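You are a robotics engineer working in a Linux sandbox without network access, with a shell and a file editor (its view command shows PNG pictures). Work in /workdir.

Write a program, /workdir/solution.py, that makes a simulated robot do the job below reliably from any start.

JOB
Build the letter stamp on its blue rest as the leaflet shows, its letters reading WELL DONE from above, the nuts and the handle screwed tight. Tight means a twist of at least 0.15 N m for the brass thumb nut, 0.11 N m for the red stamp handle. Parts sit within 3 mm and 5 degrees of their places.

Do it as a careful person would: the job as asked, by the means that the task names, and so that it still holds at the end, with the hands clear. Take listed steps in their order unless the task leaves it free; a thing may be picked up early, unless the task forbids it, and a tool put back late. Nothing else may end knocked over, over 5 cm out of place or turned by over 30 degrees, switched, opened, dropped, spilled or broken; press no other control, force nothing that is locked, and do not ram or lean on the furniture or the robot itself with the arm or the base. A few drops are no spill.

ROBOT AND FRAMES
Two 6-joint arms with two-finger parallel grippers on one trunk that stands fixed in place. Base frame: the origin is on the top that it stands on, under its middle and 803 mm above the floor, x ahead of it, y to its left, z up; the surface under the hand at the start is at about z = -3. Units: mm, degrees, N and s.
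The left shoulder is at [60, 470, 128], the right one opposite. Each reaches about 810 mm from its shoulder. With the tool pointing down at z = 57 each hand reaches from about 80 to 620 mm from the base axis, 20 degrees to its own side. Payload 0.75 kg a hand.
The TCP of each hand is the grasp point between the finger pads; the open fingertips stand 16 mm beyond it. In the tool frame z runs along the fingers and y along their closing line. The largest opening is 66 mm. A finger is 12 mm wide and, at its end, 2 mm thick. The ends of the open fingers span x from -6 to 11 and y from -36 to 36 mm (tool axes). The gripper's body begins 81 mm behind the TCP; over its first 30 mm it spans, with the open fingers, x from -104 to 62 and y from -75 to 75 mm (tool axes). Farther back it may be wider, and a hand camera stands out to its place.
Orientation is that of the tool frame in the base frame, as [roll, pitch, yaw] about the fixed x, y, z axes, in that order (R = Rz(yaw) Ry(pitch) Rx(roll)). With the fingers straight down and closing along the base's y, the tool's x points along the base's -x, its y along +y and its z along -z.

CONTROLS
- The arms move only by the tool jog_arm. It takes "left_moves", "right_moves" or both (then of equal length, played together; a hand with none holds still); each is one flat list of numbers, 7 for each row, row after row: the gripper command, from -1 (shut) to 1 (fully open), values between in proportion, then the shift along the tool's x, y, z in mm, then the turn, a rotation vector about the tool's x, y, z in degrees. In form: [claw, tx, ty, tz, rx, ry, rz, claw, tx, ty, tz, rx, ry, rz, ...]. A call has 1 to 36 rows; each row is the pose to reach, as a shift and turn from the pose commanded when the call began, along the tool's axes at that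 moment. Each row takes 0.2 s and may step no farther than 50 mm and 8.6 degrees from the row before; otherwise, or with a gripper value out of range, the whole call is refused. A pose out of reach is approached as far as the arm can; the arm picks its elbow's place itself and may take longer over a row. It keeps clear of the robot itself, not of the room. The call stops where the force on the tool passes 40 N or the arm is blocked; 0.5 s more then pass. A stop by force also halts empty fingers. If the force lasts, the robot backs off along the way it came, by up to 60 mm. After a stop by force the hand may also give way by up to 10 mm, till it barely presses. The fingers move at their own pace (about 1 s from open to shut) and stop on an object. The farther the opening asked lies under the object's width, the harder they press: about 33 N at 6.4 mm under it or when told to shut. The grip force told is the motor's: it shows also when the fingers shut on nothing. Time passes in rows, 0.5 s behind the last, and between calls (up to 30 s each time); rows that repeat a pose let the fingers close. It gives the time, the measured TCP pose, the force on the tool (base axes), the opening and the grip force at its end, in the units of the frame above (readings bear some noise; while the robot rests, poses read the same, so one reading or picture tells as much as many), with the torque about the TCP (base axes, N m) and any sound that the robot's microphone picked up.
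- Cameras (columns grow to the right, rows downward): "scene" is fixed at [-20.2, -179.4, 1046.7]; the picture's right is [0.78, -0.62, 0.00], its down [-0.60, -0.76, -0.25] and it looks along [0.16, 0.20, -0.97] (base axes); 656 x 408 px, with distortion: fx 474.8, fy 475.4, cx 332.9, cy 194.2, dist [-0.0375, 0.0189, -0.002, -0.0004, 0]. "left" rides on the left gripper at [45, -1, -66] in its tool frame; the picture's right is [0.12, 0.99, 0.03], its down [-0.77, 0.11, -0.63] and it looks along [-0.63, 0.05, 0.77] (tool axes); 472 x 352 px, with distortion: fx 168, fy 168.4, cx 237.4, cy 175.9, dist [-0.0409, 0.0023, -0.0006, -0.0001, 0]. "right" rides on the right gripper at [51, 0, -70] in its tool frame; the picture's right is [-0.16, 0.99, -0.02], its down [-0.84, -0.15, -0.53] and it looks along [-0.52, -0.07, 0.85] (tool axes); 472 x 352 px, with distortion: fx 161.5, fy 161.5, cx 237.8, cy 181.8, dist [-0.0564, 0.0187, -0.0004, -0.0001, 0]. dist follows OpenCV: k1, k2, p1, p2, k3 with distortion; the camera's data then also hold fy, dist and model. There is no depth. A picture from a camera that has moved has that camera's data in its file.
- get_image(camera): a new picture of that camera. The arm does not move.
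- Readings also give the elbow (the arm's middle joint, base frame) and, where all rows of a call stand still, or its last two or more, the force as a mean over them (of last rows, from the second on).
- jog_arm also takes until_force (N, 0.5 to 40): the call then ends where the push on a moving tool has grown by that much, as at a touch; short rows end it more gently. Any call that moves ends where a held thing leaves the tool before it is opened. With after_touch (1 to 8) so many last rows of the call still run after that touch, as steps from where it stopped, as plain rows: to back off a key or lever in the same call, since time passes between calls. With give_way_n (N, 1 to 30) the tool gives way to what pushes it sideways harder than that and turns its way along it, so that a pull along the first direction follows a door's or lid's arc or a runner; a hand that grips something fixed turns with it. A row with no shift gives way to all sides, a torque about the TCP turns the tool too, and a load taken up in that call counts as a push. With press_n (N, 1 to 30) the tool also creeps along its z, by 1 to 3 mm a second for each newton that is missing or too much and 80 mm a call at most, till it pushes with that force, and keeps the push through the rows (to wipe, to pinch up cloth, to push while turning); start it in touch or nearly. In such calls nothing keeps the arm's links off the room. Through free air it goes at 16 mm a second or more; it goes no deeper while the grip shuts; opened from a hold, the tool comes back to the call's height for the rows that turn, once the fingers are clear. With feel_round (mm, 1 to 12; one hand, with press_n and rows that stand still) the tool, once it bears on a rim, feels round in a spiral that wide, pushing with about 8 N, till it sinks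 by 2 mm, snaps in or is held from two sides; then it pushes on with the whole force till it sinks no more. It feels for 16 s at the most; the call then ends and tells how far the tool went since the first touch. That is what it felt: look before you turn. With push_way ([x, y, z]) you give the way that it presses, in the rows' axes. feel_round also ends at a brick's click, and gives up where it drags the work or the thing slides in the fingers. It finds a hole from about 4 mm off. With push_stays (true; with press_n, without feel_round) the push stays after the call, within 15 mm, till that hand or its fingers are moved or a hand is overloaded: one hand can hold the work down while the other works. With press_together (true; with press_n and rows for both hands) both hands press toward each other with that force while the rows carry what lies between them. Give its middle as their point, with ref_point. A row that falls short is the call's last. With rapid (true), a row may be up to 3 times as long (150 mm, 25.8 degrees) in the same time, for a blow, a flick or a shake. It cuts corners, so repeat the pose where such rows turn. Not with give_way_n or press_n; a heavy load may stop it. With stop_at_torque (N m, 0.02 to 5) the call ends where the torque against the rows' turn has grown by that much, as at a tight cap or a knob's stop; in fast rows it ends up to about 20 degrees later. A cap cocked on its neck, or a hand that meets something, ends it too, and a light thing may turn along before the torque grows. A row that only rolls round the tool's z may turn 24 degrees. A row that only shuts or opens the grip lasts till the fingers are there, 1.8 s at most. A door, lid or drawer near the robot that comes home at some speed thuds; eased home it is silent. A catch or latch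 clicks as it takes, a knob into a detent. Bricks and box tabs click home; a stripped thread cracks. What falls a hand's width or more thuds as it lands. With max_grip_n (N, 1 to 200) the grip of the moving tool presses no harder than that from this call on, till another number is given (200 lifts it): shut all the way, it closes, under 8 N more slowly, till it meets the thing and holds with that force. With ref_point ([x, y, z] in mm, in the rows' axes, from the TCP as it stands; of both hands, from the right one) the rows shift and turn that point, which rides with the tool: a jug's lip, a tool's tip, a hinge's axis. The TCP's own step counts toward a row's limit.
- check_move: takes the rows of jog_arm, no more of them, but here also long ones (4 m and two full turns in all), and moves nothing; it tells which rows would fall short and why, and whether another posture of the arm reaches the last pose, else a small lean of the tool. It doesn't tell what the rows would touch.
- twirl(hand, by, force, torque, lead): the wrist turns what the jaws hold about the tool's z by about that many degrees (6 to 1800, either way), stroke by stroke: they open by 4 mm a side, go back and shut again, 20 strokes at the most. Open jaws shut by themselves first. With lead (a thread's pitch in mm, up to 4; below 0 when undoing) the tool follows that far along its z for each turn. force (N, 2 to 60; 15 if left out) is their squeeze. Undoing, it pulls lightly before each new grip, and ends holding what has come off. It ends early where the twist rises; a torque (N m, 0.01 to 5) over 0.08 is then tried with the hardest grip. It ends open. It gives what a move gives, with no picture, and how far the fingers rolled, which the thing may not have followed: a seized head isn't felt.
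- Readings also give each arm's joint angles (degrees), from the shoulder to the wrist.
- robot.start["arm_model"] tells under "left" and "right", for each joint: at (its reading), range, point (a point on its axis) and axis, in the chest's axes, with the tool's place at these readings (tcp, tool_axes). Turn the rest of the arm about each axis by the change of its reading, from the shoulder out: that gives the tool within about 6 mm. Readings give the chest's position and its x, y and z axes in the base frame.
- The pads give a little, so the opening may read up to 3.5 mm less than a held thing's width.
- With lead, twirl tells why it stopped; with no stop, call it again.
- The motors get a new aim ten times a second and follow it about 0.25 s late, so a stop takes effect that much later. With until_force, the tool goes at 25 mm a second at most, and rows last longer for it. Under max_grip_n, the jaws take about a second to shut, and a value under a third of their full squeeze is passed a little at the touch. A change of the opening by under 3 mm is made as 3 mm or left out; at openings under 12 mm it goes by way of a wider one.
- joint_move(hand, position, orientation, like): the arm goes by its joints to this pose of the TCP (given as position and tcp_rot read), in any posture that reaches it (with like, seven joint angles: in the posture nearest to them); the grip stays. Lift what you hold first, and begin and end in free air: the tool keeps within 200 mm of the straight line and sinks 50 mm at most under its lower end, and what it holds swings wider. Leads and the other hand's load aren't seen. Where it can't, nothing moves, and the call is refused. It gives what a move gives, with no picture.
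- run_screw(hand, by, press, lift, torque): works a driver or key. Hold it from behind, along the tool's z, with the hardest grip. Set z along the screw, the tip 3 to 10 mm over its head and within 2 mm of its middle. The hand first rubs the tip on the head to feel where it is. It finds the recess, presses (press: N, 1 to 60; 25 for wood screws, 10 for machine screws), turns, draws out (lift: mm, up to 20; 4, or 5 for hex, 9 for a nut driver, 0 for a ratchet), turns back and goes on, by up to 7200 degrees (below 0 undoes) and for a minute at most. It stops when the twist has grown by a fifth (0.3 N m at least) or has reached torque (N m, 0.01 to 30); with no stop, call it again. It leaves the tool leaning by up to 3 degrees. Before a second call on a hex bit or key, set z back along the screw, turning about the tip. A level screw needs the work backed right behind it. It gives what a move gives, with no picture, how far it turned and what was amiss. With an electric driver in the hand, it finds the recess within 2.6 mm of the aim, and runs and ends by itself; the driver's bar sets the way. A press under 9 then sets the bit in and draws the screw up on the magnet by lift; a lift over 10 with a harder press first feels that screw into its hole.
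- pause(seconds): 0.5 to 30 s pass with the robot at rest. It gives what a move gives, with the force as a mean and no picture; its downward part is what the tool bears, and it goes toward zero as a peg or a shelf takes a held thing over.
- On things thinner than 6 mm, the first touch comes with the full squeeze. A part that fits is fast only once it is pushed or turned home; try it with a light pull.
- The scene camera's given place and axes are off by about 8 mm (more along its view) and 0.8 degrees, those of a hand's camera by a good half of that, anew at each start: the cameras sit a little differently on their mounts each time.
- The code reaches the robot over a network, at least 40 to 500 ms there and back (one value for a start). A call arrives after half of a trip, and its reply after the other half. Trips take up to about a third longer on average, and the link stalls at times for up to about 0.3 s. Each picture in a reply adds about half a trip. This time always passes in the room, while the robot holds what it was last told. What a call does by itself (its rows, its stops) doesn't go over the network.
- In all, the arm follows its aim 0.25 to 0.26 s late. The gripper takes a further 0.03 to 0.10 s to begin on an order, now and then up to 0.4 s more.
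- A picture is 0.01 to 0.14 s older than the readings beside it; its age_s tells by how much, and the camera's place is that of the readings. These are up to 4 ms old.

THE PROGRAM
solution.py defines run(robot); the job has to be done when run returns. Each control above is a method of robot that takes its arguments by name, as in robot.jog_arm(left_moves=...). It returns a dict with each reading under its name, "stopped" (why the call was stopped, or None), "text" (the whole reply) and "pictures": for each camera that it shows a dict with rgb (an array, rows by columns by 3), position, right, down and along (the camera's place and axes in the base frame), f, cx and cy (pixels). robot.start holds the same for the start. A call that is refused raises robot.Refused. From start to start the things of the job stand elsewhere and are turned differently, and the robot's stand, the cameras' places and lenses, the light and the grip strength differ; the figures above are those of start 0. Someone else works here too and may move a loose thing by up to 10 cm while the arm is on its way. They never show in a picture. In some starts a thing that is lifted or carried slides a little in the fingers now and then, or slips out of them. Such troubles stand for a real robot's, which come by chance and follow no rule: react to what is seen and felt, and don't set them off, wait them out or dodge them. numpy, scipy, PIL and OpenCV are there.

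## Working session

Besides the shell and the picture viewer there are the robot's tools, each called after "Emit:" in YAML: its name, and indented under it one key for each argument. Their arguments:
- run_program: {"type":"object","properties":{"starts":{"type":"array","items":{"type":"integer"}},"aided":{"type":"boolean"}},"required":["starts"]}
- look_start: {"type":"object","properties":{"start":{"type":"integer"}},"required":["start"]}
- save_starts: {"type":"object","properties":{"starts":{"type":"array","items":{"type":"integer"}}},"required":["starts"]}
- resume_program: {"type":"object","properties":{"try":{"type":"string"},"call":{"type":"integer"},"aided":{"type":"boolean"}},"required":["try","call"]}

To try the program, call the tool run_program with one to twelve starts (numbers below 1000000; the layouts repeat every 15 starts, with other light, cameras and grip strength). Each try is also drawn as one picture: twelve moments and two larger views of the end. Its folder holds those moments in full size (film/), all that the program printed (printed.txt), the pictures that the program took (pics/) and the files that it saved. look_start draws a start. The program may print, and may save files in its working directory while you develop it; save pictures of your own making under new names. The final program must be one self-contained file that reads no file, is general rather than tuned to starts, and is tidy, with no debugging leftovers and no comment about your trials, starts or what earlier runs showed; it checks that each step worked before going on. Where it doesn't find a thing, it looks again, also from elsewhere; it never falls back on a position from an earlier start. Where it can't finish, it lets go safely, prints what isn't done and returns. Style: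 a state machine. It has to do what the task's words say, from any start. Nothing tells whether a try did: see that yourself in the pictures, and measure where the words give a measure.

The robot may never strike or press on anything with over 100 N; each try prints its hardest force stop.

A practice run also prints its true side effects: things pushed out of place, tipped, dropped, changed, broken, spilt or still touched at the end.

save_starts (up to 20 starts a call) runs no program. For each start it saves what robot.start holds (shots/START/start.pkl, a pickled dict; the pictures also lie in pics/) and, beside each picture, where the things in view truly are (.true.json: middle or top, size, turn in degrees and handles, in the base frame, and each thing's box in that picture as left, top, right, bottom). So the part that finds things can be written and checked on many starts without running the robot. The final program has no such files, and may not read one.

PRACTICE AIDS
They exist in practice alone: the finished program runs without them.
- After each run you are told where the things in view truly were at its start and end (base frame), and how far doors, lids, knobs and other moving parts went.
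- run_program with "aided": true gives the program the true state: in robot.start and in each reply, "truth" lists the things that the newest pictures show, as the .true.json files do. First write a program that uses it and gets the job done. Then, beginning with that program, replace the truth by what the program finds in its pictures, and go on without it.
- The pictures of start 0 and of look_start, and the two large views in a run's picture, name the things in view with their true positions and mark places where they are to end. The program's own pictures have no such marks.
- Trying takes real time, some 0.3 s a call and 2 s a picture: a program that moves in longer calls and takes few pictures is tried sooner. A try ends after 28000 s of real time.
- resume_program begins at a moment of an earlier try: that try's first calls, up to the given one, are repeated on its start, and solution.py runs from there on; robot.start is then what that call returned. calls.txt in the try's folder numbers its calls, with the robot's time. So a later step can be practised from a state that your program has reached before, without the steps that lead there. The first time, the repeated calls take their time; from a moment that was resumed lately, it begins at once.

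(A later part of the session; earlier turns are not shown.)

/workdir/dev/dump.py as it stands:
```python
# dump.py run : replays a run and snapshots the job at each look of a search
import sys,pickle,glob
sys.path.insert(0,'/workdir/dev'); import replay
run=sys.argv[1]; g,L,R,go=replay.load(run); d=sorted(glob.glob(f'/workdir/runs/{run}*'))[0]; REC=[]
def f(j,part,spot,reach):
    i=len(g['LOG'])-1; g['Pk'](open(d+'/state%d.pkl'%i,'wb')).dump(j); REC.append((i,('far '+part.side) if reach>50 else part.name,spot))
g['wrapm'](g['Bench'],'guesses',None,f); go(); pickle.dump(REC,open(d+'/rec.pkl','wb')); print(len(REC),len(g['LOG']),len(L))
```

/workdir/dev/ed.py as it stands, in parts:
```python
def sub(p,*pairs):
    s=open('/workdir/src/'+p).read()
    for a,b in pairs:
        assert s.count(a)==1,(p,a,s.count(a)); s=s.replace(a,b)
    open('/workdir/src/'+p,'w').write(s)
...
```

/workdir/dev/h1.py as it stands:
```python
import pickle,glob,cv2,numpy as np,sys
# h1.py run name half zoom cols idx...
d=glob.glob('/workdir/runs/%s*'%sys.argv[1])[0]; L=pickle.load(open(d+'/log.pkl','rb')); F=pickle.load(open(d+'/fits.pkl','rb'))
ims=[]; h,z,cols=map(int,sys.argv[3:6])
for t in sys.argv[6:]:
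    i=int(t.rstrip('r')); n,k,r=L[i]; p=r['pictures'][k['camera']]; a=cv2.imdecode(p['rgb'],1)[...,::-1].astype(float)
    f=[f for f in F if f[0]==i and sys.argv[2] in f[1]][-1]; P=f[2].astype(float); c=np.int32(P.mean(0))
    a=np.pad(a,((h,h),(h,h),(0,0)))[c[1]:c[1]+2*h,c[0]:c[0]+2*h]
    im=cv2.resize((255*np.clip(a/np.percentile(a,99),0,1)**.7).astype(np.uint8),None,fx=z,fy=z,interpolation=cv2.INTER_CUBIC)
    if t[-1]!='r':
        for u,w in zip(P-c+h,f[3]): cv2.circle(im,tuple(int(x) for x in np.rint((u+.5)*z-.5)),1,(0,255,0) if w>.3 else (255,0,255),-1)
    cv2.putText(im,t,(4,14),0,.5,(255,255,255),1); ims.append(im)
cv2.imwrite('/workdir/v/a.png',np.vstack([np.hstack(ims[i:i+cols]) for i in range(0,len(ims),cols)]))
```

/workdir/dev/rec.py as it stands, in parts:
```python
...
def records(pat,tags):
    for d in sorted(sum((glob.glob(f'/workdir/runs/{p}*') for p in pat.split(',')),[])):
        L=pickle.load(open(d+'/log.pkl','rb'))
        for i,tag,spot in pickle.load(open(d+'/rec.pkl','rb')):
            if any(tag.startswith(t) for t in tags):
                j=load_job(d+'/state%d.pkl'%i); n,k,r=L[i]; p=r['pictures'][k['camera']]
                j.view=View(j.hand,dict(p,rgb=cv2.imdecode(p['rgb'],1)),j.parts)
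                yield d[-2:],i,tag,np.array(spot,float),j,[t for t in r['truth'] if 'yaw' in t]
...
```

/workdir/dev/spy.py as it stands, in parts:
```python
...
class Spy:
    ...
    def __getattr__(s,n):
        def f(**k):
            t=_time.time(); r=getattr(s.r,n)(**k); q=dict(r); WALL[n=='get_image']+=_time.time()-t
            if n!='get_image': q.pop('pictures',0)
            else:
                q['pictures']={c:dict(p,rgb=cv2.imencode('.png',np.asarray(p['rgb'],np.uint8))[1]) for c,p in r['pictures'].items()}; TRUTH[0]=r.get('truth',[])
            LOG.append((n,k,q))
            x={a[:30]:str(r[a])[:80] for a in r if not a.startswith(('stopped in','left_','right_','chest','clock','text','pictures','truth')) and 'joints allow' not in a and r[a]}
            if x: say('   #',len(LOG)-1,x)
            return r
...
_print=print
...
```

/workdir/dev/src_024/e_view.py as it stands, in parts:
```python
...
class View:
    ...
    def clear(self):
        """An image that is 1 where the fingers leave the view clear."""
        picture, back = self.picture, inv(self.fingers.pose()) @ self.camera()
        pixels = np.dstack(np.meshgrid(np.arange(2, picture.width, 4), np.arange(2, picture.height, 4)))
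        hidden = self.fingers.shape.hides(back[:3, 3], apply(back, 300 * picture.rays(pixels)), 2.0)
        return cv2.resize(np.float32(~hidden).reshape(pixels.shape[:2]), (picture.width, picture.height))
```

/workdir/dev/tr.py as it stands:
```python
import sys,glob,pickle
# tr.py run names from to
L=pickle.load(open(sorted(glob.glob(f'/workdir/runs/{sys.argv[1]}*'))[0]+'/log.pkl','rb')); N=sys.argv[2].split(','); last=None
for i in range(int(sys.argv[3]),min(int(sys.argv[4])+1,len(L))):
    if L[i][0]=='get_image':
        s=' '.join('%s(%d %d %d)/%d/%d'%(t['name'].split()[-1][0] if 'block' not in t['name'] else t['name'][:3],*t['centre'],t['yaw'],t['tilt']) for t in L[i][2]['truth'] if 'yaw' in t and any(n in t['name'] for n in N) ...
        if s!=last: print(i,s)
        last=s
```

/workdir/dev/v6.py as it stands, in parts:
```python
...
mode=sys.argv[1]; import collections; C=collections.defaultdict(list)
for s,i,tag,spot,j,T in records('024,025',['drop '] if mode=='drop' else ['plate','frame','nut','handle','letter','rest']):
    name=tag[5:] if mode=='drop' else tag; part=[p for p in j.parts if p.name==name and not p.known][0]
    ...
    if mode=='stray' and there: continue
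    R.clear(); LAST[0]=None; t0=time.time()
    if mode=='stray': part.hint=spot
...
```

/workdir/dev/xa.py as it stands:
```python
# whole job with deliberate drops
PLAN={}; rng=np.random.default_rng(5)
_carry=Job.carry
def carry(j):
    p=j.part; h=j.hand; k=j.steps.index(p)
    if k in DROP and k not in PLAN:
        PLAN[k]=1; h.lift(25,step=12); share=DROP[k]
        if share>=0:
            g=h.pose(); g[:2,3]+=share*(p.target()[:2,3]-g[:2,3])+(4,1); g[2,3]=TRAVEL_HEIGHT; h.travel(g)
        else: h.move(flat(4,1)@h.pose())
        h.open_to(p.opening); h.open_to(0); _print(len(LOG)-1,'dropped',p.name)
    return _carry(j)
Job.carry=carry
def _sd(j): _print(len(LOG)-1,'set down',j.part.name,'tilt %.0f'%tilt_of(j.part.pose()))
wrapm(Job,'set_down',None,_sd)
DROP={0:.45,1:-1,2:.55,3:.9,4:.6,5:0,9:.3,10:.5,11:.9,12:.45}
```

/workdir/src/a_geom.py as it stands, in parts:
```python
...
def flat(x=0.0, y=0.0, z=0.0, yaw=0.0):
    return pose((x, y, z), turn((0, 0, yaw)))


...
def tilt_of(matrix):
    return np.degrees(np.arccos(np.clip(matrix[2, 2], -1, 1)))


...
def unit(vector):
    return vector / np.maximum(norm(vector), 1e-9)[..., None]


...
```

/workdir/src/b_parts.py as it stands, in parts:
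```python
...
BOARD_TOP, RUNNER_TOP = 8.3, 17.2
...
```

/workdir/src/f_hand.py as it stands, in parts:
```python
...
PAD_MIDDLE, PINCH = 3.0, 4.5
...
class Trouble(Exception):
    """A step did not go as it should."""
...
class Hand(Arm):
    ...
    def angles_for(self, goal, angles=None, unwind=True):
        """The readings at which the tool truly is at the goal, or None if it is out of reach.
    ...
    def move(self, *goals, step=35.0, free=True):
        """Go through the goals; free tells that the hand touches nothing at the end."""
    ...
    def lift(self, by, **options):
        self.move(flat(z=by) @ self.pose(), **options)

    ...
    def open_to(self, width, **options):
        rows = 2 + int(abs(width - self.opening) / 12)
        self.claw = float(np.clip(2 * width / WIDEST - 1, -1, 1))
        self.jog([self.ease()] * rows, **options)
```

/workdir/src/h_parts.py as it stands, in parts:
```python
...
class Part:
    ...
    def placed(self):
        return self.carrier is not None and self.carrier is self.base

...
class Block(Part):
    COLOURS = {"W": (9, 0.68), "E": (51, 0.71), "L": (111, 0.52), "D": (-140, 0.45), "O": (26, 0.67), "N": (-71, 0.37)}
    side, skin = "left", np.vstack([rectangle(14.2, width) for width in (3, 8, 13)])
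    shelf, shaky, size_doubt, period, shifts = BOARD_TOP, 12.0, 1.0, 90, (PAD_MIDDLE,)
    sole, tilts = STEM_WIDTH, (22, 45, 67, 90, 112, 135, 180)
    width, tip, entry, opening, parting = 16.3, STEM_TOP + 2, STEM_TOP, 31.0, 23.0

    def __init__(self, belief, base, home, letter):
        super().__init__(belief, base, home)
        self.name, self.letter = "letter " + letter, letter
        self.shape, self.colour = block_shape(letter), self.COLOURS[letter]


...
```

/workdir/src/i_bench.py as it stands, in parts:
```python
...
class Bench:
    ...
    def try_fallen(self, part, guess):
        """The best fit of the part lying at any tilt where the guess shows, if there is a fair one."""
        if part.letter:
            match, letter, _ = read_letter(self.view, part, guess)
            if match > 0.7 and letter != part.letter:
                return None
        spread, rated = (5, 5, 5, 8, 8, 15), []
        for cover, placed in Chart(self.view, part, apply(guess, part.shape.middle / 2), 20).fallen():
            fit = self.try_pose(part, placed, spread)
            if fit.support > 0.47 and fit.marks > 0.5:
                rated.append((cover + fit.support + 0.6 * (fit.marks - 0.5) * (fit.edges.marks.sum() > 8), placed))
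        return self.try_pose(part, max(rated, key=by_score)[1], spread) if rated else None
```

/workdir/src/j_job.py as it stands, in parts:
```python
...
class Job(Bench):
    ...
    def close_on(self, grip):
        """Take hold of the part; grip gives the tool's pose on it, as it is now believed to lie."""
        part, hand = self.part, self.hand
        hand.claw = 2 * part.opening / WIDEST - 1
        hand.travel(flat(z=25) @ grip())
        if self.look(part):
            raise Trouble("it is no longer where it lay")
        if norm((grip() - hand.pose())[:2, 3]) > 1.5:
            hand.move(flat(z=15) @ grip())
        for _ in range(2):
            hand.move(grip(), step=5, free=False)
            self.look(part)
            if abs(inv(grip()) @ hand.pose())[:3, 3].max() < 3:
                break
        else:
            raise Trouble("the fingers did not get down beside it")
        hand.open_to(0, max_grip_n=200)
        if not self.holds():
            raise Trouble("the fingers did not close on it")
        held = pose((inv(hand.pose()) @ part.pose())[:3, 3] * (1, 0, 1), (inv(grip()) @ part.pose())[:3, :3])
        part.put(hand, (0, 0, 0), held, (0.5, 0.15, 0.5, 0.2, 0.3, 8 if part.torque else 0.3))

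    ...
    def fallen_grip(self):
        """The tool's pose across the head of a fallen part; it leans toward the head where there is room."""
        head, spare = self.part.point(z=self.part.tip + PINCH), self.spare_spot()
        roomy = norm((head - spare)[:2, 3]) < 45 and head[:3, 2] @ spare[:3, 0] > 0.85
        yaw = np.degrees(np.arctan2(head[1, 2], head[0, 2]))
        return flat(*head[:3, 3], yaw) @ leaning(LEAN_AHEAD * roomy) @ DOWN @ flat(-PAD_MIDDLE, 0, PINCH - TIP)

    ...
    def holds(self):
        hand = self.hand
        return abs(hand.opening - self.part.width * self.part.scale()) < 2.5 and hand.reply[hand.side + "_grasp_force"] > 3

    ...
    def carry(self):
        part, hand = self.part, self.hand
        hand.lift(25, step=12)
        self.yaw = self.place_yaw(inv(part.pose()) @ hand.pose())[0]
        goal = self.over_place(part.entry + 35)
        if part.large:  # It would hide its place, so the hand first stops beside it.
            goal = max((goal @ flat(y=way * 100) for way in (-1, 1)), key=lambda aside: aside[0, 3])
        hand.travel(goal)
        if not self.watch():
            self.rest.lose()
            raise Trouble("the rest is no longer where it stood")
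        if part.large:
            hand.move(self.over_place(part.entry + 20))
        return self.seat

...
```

```bash
cd /workdir && awk '/look 6[6-9]/{f=1} f{print} /go 20[2-9]/{exit}' runs/027_start23/say.txt | cut -c1-150 | grep -v "^ look [0-9]*$" | sed -n '1,42p;78,150p'; python dev/tr.py 027 "red letter" 130 262
```

```text
 look 68 fr:140/0.11/2.3m0.0 fr:130/0.14/3.1m0.0 re:309/0.61/4.3 re:309/0.60/2.9 MISSING ['frame'] hand (30.3 0.0 -16.6) 0.0
!! frame: it slipped out of the fingers
RECOVER frame t=138 s=0.962
  claw 69 66 65.5 0.1
  go 70 r (294 18 108) err (-0.2 -0.5 -0.1) 0.1 F (0 1 -2) j7 -48
SNAP 70
FIND frame
  go 71 r (279 11 130) err (-1.1 -0.1 -0.0) 0.1 F (4 7 2) j7 12
 look 72 | guess 0.10@400,112 0.08@400,36 0.08@400,14
  go 73 r (194 12 131) err (-0.3 0.0 0.6) 0.2 F (3 8 0) j7 22
 look 74 | guess 0.06@65,-48 0.06@59,-28 0.06@121,-90
  go 75 r (144 12 131) err (-0.3 0.2 0.6) 0.2 F (2 5 -0) j7 27
 look 76 | guess 0.24@143,-84 0.15@85,-80 0.13@81,-32
  go 77 r (154 -73 115) err (0.0 0.0 0.4) 0.3 F (1 5 0) j7 29
 look 78 | guess 0.48@143,-88 0.12@159,-106 fr:336/0.88/2.1
  go 79 r (144 -72 116) err (0.6 -0.1 0.6) 0.1 F (0 2 -0) j7 -25
 look 81 fr:345/0.91/1.8
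FOUND frame (146.3 -86.7 -7.2) -49 tilt 0
GRASP frame t=160 s=0.962
  go 82 r (126 -64 35) err (-0.1 0.1 0.4) 0.2 F (-0 0 2) j7 -53
 look 83 fr:275/0.91/1.6
  go 84 r (127 -64 10) err (0.7 0.5 -0.1) 0.2 F (-0 -0 2) j7 -54
 look 85 fr:269/0.82/1.7
  claw 86 0 53.0 32.8
CARRY frame t=170 s=0.961
  go 87 r (127 -64 34) err (-0.0 0.1 -1.1) 0.2 F (0 -0 -4) j7 -53
!! frame: a place is out of the right hand's reach
RECOVER frame t=171 s=0.961
SET_DOWN frame t=171 s=0.961
  go 88 r (289 -136 36) err (-0.4 -0.5 -0.5) 0.3 F (1 0 1) j7 -37
  go 89 r (289 -135 11) err (-0.3 -0.3 -0.2) 0.2 F (1 0 1) j7 -37
  claw 90 66 65.9 0.1
  go 91 r (289 -135 61) err (0.2 0.5 -0.3) 0.1 F (2 -1 -2) j7 -37
SNAP 91
FIND frame
  go 93 r (299 -177 130) err (0.6 -0.5 0.0) 0.4 F (3 3 -0) j7 98
 look 94 | guess 0.44@286,-164 0.29@286,-138 0.21@286,-116
  go 95 r (302 -164 116) err (-0.3 1.0 0.6) 0.3 F (-2 -2 -0) j7 48
 look 96 | guess 0.52@284,-166 0.15@310,-182 0.11@284,-140 fr:337/0.86/1.8
  go 97 r (296 -154 115) err (-0.5 -0.7 -0.3) 0.2 F (-2 -3 -1) j7 -5
 look 99 fr:394/0.89/1.8
FOUND frame (288.5 -165.3 -5.8) -90 tilt 0
  go 127 l (15 186 60) err (0.4 0.4 0.4) 3.5 F (-1 0 2) j7 -173
 look 128 W:115/0.76/1.5
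  go 129 l (15 186 34) err (0.2 0.0 -0.2) 4.3 F (1 -0 2) j7 -173
 look 130 W:98/0.65/2.6
  claw 131 0 15.6 32.9
  go 132 l (15 185 59) err (0.2 -0.2 -0.2) 0.4 F (-1 0 -4) j7 -172
  go 133 l (19 186 59) err (-0.5 0.0 0.0) 0.1 F (-0 -3 -0) j7 -173
  claw 134 31 30.4 0.0
  claw 135 0 0.0 25.9
CARRY letter W t=271 s=0.961
  go 136 l (20 186 83) err (0.6 -0.1 -0.5) 0.3 F (1 -1 -4) j7 -173
  go 138 l (194 47 84) err (-0.1 0.7 -0.9) 0.2 F (-0 -1 2) j7 1
 look 139 W:34/0.55/0.6 W:35/0.53/1.3m0.3 re:166/0.79/1.4 fr:167/0.84/1.7 hand (-2.2 -0.0 -31.1) 0.0 off (-0.3 -0.0 48.0)
!! letter W: it slipped out of the fingers
RECOVER letter W t=285 s=0.961
  claw 140 23 23.0 0.0
  go 141 l (195 47 108) err (0.1 -0.5 0.2) 0.2 F (0 -0 -2) j7 1
SNAP 141
FIND letter W
  go 142 l (203 60 129) err (0.3 0.3 -0.5) 0.4 F (1 -4 -1) j7 119
 look 143 | guess 0.08@63,-81 0.08@63,-80 0.08@63,-79
  go 144 l (196 13 128) err (1.1 1.4 -1.6) 0.5 F (-1 5 -0) j7 122
 look 145 | guess 0.09@72,-6 0.08@69,3 0.08@59,0
  go 146 l (146 12 129) err (1.8 1.0 -1.3) 0.1 F (2 -5 0) j7 128
 look 147 | guess 0.08@17,-8 0.08@7,-1 0.08@22,-14
  go 148 l (280 13 130) err (0.8 1.2 -0.2) 0.2 F (-3 6 -2) j7 113
 look 149 | guess 0.08@166,-18 0.08@193,-38 0.08@171,-24
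  go 150 l (195 241 130) err (-0.1 -0.2 0.0) 0.2 F (2 -3 0) j7 108
 look 151 | guess 0.08@72,214 0.08@55,100 0.08@55,101
  go 152 l (280 242 130) err (0.2 0.1 -0.1) 0.4 F (-2 3 -1) j7 95
 look 153 | guess 0.08@225,345 0.08@140,100 0.08@140,101
  go 154 l (110 242 131) err (0.8 0.8 0.6) 0.3 F (0 -4 1) j7 126
 look 155 | guess 0.31@19,220 0.11@31,323 0.10@65,216
  go 156 l (29 231 95) err (0.4 -0.4 -0.0) 0.3 F (0 -0 1) j7 146
 look 157 | guess 0.40@19,221 0.11@7,221 0.03@5,206 W:73/0.48/2.7m0.1 W:104/0.53/3.3m0.2 W:75/0.32/1.6m0.1
  go 158 l (25 241 130) err (-0.1 -0.7 -0.1) 0.3 F (0 -4 0) j7 148
 look 159 | guess 0.50@-15,183 0.40@18,220 0.11@26,323
  go 160 l (-5 195 95) err (0.9 -0.4 -0.3) 0.2 F (1 2 -0) j7 152
 look 161 | guess 0.48@-18,179 0.07@-5,173 0.05@-4,180 W:81/0.21/2.2m0.2 W:74/0.31/1.8m0.3 W:71/0.21/2.4m0.1 W:93/0.31/1.2m0.1 W:88/0.30/2.4m0.1 W:88/
  go 163 l (-21 181 95) err (-0.2 -0.1 0.3) 0.4 F (1 2 0) j7 -150
 look 165 W:57/0.81/6.9 W:59/0.83/5.1
FOUND letter W (-18.5 169.6 -7.6) 14 tilt 79
GRASP letter W t=343 s=0.961
  go 166 l (-23 191 33) err (1.0 -0.5 0.1) 0.3 F (-0 0 2) j7 -150
 look 167 W:68/0.61/3.7 W:55/0.57/1.7
   # 168 {'stopped': 'stopped in row 6 (left hand): the force on the tool passed its limit at 56 N (th', 'stops so far': '1, the hardest at 56 N'}
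!! letter W: stopped in row 6 (left hand): the force on the tool passed its limit at 56 N (the readings are from after the stop); the commanded pose i
RECOVER letter W t=349 s=0.961
   # 169 {'stops so far': '1, the hardest at 56 N'}
  claw 169 31 31.2 0.5
   # 170 {'stops so far': '1, the hardest at 56 N'}
  go 170 l (-24 190 107) err (-0.7 1.0 -1.5) 0.6 F (0 -0 -3) j7 -149
SNAP 170
FIND letter W
   # 171 {'stops so far': '1, the hardest at 56 N'}
   # 172 {'stops so far': '1, the hardest at 56 N'}
  go 172 l (-9 157 130) err (-0.5 -0.2 -0.2) 0.4 F (1 4 -1) j7 51
 look 173 | guess 0.51@-20,179 0.43@18,216 0.09@66,212
   # 174 {'stops so far': '1, the hardest at 56 N'}
  go 174 l (-11 168 95) err (-0.4 0.6 -0.1) 0.1 F (-1 -0 2) j7 52
 look 175 | guess 0.47@-20,180 0.06@-7,179 0.06@-6,173 W:91/0.41/2.2m0.2 W:89/0.33/1.8m0.2 W:84/0.38/2.4m0.2 W:83/0.38/1.1m0.1 W:98/0.43/2.7m0.2 W:75/
   # 176 {'stops so far': '1, the hardest at 56 N'}
  go 176 l (-3 169 95) err (-0.5 0.6 -0.0) 0.3 F (-1 -0 -1) j7 106
 look 178 W:57/0.50/5.8 W:76/0.68/4.3
FOUND letter W (-18.4 170.5 23.6) 14 tilt 147
GRASP letter W t=377 s=0.961
   # 179 {'stops so far': '1, the hardest at 56 N'}
   # 180 {'stops so far': '1, the hardest at 56 N'}
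  go 180 l (-20 184 44) err (-0.6 -0.2 0.7) 0.3 F (0 -1 2) j7 -160
 look 181 W:100/0.48/4.3 W:70/0.40/2.2
   # 182 {'stops so far': '1, the hardest at 56 N'}
  go 182 l (-21 183 28) err (-0.2 -1.0 7.3) 0.8 F (1 7 35) j7 -158
 look 183 W:78/0.41/1.7 W:45/0.28/2.6 MISSING ['letter W']
130 red(16 183 14)/85/0
139 red(-18 181 2)/15/81
```

View /workdir/runs/027_start23/film.png

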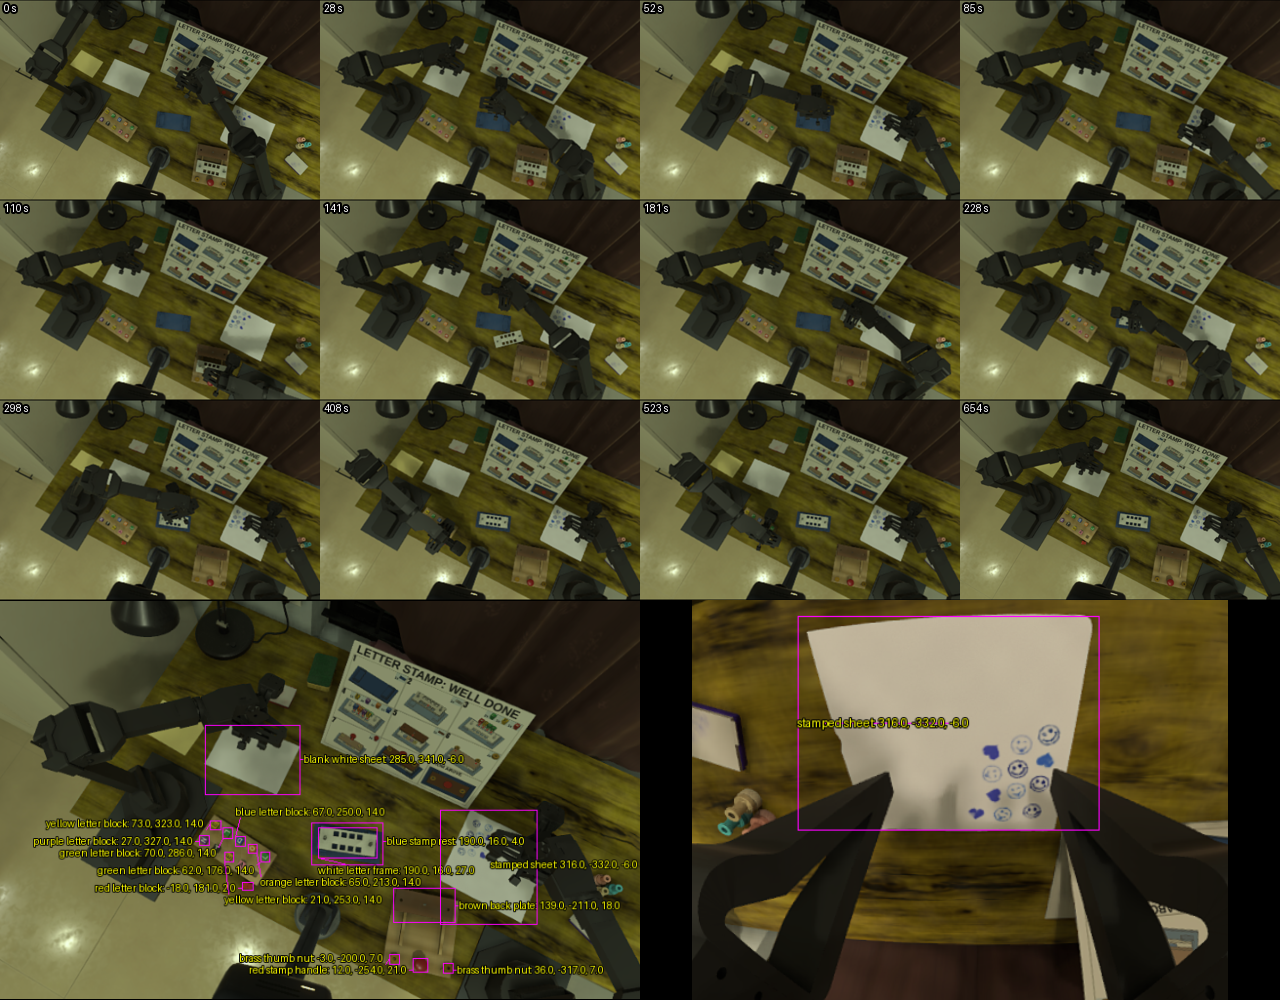

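```bash
cd /workdir && grep -n "FOUND letter W\|^ look.* W:.*" runs/027_start23/say.txt | grep -v guess | tail -24 | cut -c1-90; python dev/h1.py 027 W 36 4 5 161 165 167 175 178 161r 165r 167r 181r 183r
```

```text
176: look 139 W:34/0.55/0.6 W:35/0.53/1.3m0.3 re:166/0.79/1.4 fr:167/0.84/1.7 hand (-2.2 -
205: look 165 W:57/0.81/6.9 W:59/0.83/5.1
206:FOUND letter W (-18.5 169.6 -7.6) 14 tilt 79
209: look 167 W:68/0.61/3.7 W:55/0.57/1.7
229: look 178 W:57/0.50/5.8 W:76/0.68/4.3
230:FOUND letter W (-18.4 170.5 23.6) 14 tilt 147
235: look 181 W:100/0.48/4.3 W:70/0.40/2.2
238: look 183 W:78/0.41/1.7 W:45/0.28/2.6 MISSING ['letter W']
241: look 185 W:75/0.50/2.4 W:58/0.20/2.6
260: look 195 W:81/0.64/2.7
261:FOUND letter W (-16.2 166.2 4.9) 11 tilt 97
267: look 199 W:101/0.59/5.3 W:59/0.57/3.6
290: look 212 W:87/0.80/4.2 W:76/0.80/3.8
291:FOUND letter W (-16.5 167.3 0.8) 14 tilt 80
295: look 214 W:75/0.73/3.3
315: look 225 W:78/0.64/2.2
316:FOUND letter W (-16.3 166.9 2.8) 16 tilt 79
321: look 228 W:81/0.81/4.9 W:68/0.62/3.7
341: look 239 W:80/0.64/2.7
342:FOUND letter W (-16.0 165.0 5.8) -169 tilt 93
348: look 243 W:88/0.58/5.9 W:88/0.56/3.3
371: look 256 W:72/0.90/3.2
372:FOUND letter W (-16.5 167.0 1.1) -166 tilt 75
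376: look 258 W:85/0.80/3.4
```

View /workdir/v/a.png

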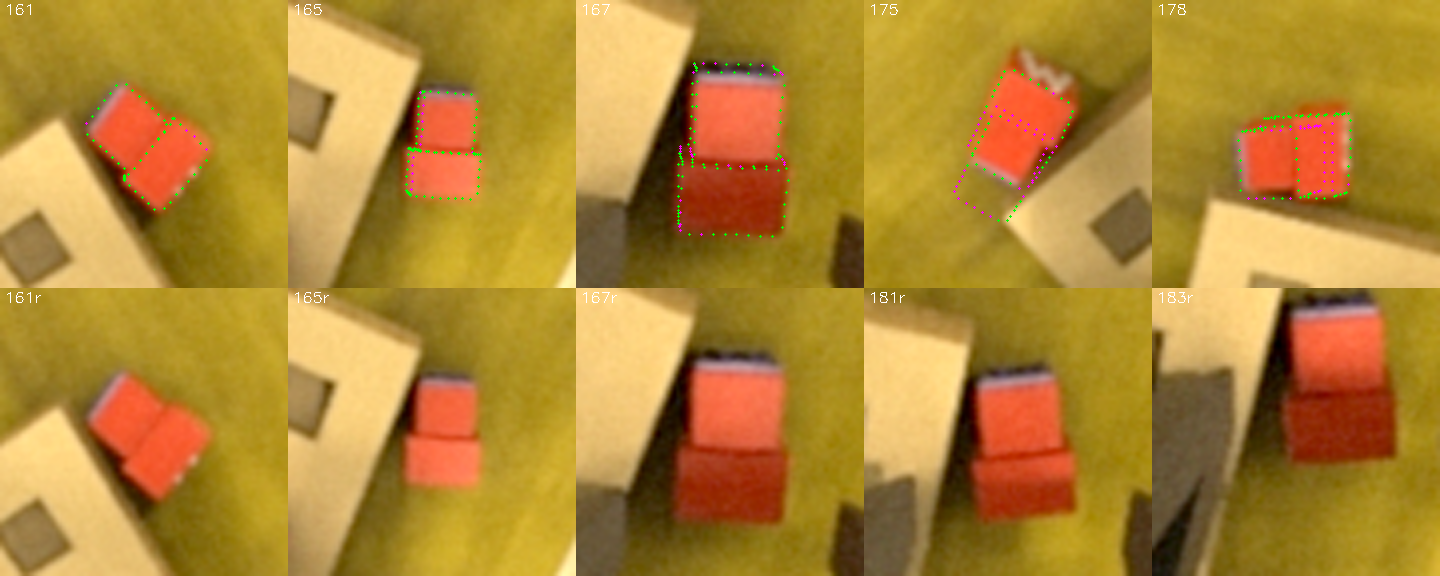

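```bash
cd /workdir && export OMP_NUM_THREADS=1 && sed -i "s/def f(j,part,spot,reach):/def f(j,part,spot,reach,*a):/; s/if reach>50 else part.name,spot/if reach>50 else ('drop ' if part.hint is not None else '')+part.name,spot/" dev/dump.py && python dev/dump.py 027; python - <<'E'
exec(open('/workdir/dev/ed.py').read())
sub('i_bench.py',("""            if fit.support > 0.47 and fit.marks > 0.5:
                rated.append((cover + fit.support + 0.6 * (fit.marks - 0.5) * (fit.edges.marks.sum() > 8), placed))
""","""            facing = max(-unit(fit.placed[:3, 3]) @ fit.placed[:3, 2], 0) if part.letter else 0
            if fit.support > 0.47:
                rated.append((cover + fit.support + facing * (fit.marks - 0.5), placed))
"""))
sub('j_job.py',("""        return flat(*head[:3, 3], yaw) @ leaning""","""        height = spare[2, 3] + self.part.width / 2 + 1.5 if roomy else max(head[2, 3], spare[2, 3] + BOARD_TOP + PINCH + 1.5)
        return flat(*head[:2, 3], height, yaw) @ leaning"""),
("            hand.move(grip(), step=5, free=False)\n","            hand.move(grip(), step=5 if part.hint is None else 2, free=False)\n"),
("""            goal = max((goal @ flat(y=way * 100) for way in (-1, 1)), key=lambda aside: aside[0, 3])
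""","""            beside = [goal @ flat(y=way) for way in range(-100, 101, 20)]
            goal = max(beside, key=lambda aside: (hand.angles_for(flat(x=15) @ aside) is not None, aside[0, 3]))
"""),
("""        hand.lift(25, step=12)
""","""        hand.lift(25, step=12)
        if not self.holds():
            raise Trouble("it slipped out of the fingers")
"""))
s=open('dev/v6.py').read().replace("records('024,025'","records(sys.argv[2]").replace("    R.clear();","    if mode=='drop' and (t['tilt']<10 and there): continue\n    R.clear();"); open('dev/v6.py','w').write(s)
E
python dev/v6.py drop 025 > /tmp/o1 2>&1 & python dev/v6.py drop 027; wait; cat /tmp/o1
```

```text
49 263 263
23 letter W 81 False ['0.32/0.15/1.6'] 1s
23 letter W 81 True ['A0.69/0.28/4.1/c0.83'] 7s 81 [-1. -2.  6.]
23 letter W 81 True ['A0.54/1.00/1.6/c0.82'] 7s 142 [-0. -7. 12.]
23 letter W 81 True ['A0.64/1.00/3.1/c0.81'] 7s 97 [-2. -3.  9.]
23 letter W 81 True ['A0.75/1.00/2.6/c0.83'] 7s 83 [-2. -3.  8.]
23 letter W 81 True ['A0.73/0.81/2.6/c0.82'] 7s 78 [-2. -2. 10.]
23 letter W 81 True ['A0.67/1.00/3.2/c0.82'] 7s 95 [-1. -4. 10.]
23 letter W 81 True ['A0.71/0.52/1.9/c0.84'] 7s 76 [-2. -3.  6.]
23 letter D 44 True ['A0.67/0.91/2.4/c0.73'] 7s 40 [ 1.  2. -5.]
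23 letter W 44 True ['A0.69/0.86/2.1/c0.79'] 8s 38 [ 0.  2. -4.]
24 letter N 44 True ['A0.73/0.97/0.7/c0.79'] 7s 41 [-6. -1. -4.]
24 handle 97 True ['A0.70/1.00/1.9/c0.83'] 5s 86 [-5. -1.  0.]
25 letter N 111 True ['A0.61/1.00/1.5/c0.84'] 7s 113 [-6.  1. -1.]
26 letter W 90 True ['A0.71/1.00/3.3/c0.47'] 7s 89 [0. 0. 5.]
26 letter O 111 True ['A0.67/1.00/1.1/c0.75'] 6s 113 [ 3. -1.  1.]
26 nut 21 True ['A0.92/0.91/1.4/c0.75'] 0s 0 [ 1. -2. -0.]
26 handle 79 True ['A0.60/1.00/3.6/c0.75'] 5s 75 [ 3. -2.  2.]
```

```bash
cd /workdir && export OMP_NUM_THREADS=1 && python - <<'E'
exec(open('/workdir/dev/ed.py').read())
sub('i_bench.py',("""            if fit.support > 0.47:
                rated.append((cover + fit.support + facing * (fit.marks - 0.5), placed))
""","""            on_its_side = abs(tilt_of(placed) - 85) < 10
            if fit.support > 0.47:
                rated.append((cover + fit.support + facing * (fit.marks - 0.5) + 0.08 * on_its_side, placed))
"""))
sub('h_parts.py',("(22, 45, 67, 90, 112, 135, 180)","(22, 45, 65, 85, 112, 140, 180)"))
s=open('dev/xa.py').read().replace("_print(len(LOG)-1,'dropped',p.name)","raise Trouble('dropped')").replace("h.open_to(0); ","").replace("DROP={0:.45,1:-1,","DROP={"); open('dev/xa.py','w').write(s)
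s=open('dev/spy.py').read().replace("('stopped in',","('stopped in','stops so',"); open('dev/spy.py','w').write(s)
E
python dev/v6.py drop 025 > /tmp/o1 2>&1 & python dev/v6.py drop 027 | cut -c1-70; wait; cut -c1-70 /tmp/o1; python dev/build.py spy xa 027:141
```

```text
23 letter W 81 False ['0.32/0.15/1.6'] 0s
23 letter W 81 True ['A0.76/1.00/3.7/c0.83'] 7s 83 [-1. -2.  5.]
23 letter W 81 True ['A0.68/0.86/3.3/c0.84'] 7s 77 [-3. -2.  8.]
23 letter W 81 True ['A0.64/0.83/2.6/c0.81'] 7s 77 [-3. -2.  8.]
23 letter W 81 True ['A0.77/1.00/2.9/c0.83'] 7s 84 [-2. -3.  6.]
23 letter W 81 True ['A0.76/0.89/3.1/c0.84'] 7s 78 [-3. -2.  8.]
23 letter W 81 True ['A0.73/0.50/2.5/c0.82'] 7s 81 [-1. -3.  7.]
23 letter W 81 True ['A0.76/1.00/2.9/c0.84'] 7s 82 [-1. -4.  6.]
23 letter D 44 True ['A0.67/0.91/2.4/c0.74'] 7s 40 [ 1.  2. -5.]
23 letter W 44 True ['A0.72/0.93/2.4/c0.79'] 7s 47 [-4.  2.  1.]
24 letter N 44 True ['A0.73/0.97/3.0/c0.79'] 7s 42 [-7. -0. -2.]
24 handle 97 True ['A0.70/1.00/1.9/c0.83'] 5s 86 [-5. -1.  0.]
25 letter N 111 True ['A0.60/1.00/1.5/c0.84'] 7s 113 [-6.  1. -1.]
26 letter W 90 True ['A0.74/1.00/3.7/c0.46'] 8s 88 [1. 1. 4.]
26 letter O 111 True ['A0.67/1.00/1.1/c0.75'] 7s 113 [ 3. -1.  1.]
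26 nut 21 True ['A0.92/0.91/1.4/c0.75'] 0s 0 [ 1. -2. -0.]
26 handle 79 True ['A0.61/1.00/3.3/c0.75'] 5s 77 [ 3. -1.  6.]
1800 lines
```

Emit:
resume_program:
  try: "027_start23"
  call: 141
  aided: true

```text
start 23: the program ran to its end; ended at 684 s after 139 calls; force stops 0; side effects: none; picture: runs/028_start23/film.png
truly, at the start (base frame, mm): blue stamp rest middle [190.0, 16.0, 4.0], turned -70.0 degrees; white letter frame middle [69.0, -238.0, 28.0], turned 105.0 degrees; red letter block middle [16.0, 183.0, 14.0], turned 85.0 degrees; yellow letter block middle [75.0, 327.0, 14.0], turned -6.0 degrees; green letter block middle [72.0, 290.0, 14.0], turned 177.0 degrees; green letter block middle [62.0, 179.0, 14.0], turned -10.0 degrees; blue letter block middle [69.0, 253.0, 14.0], turned 85.0 degrees; orange letter block middle [65.0, 216.0, 14.0], turned -179.0 degrees; purple letter block middle [29.0, 331.0, 14.0], turned -2.0 degrees; yellow letter block middle [23.0, 257.0, 14.0], turned -9.0 degrees; brown back plate middle [141.0, -213.0, 18.0], turned 107.0 degrees; brass thumb nut middle [-3.0, -200.0, 7.0], turned 52.0 degrees; brass thumb nut middle [36.0, -317.0, 7.0], turned -167.0 degrees; red stamp handle middle [12.0, -254.0, 21.0], turned -16.0 degrees; letter stamp leaflet middle [501.0, -6.0, 124.0], turned -88.0 degrees; desk lamp middle [471.0, 595.0, 221.0], turned -89.0 degrees
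truly, at the end (base frame, mm): blue stamp rest middle [190.0, 16.0, 4.0], turned -70.0 degrees; white letter frame middle [190.0, 16.0, 27.0], turned 109.0 degrees; red letter block middle [-18.0, 181.0, 2.0], turned 15.0 degrees; yellow letter block middle [70.0, 313.0, 14.0], turned -5.0 degrees; green letter block middle [67.0, 276.0, 14.0], turned 178.0 degrees; green letter block middle [60.0, 165.0, 14.0], turned -9.0 degrees; blue letter block middle [65.0, 239.0, 14.0], turned 86.0 degrees; orange letter block middle [62.0, 202.0, 14.0], turned -177.0 degrees; purple letter block middle [23.0, 316.0, 14.0], turned 0.0 degrees; yellow letter block middle [19.0, 242.0, 14.0], turned -8.0 degrees; brown back plate middle [139.0, -211.0, 18.0], turned 107.0 degrees; brass thumb nut middle [-3.0, -200.0, 7.0], turned 52.0 degrees; brass thumb nut middle [36.0, -317.0, 7.0], turned -167.0 degrees; red stamp handle middle [12.0, -254.0, 21.0], turned -16.0 degrees; blank white sheet middle [285.0, 341.0, -6.0], its own corners [[204.0, 440.0, -4.0], [219.0, 231.0, -3.0], [366.0, 242.0, -6.0], [351.0, 451.0, -6.0]], 100% lying open; stamped sheet middle [316.0, -332.0, -6.0], its own corners [[218.0, -226.0, -4.0], [213.0, -438.0, -6.0], [418.0, -440.0, -3.0], [417.0, -225.0, -6.0]], 100% lying open
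truly, parts that move: red ink pad lid turns from 0 (shut) to 178 (open) degrees: -0 at the start, -0 to -0 on the way, -0 at the end
171 letter W: the fingers did not get down beside it
188 letter W: the fingers did not get down beside it
206 letter W: the fingers did not get down beside it
223 letter W: the fingers did not get down beside it
241 letter W: the fingers did not get down beside it
260 letter W: the fingers did not get down beside it
277 letter W: the fingers did not get down beside it
280 Not done: letter W, letter E, letter L, letter L, letter D, letter O, letter N, letter E, plate, nut, nut, handle.
calls 281 pics 57 (310 26) real 392 cpu 56
```

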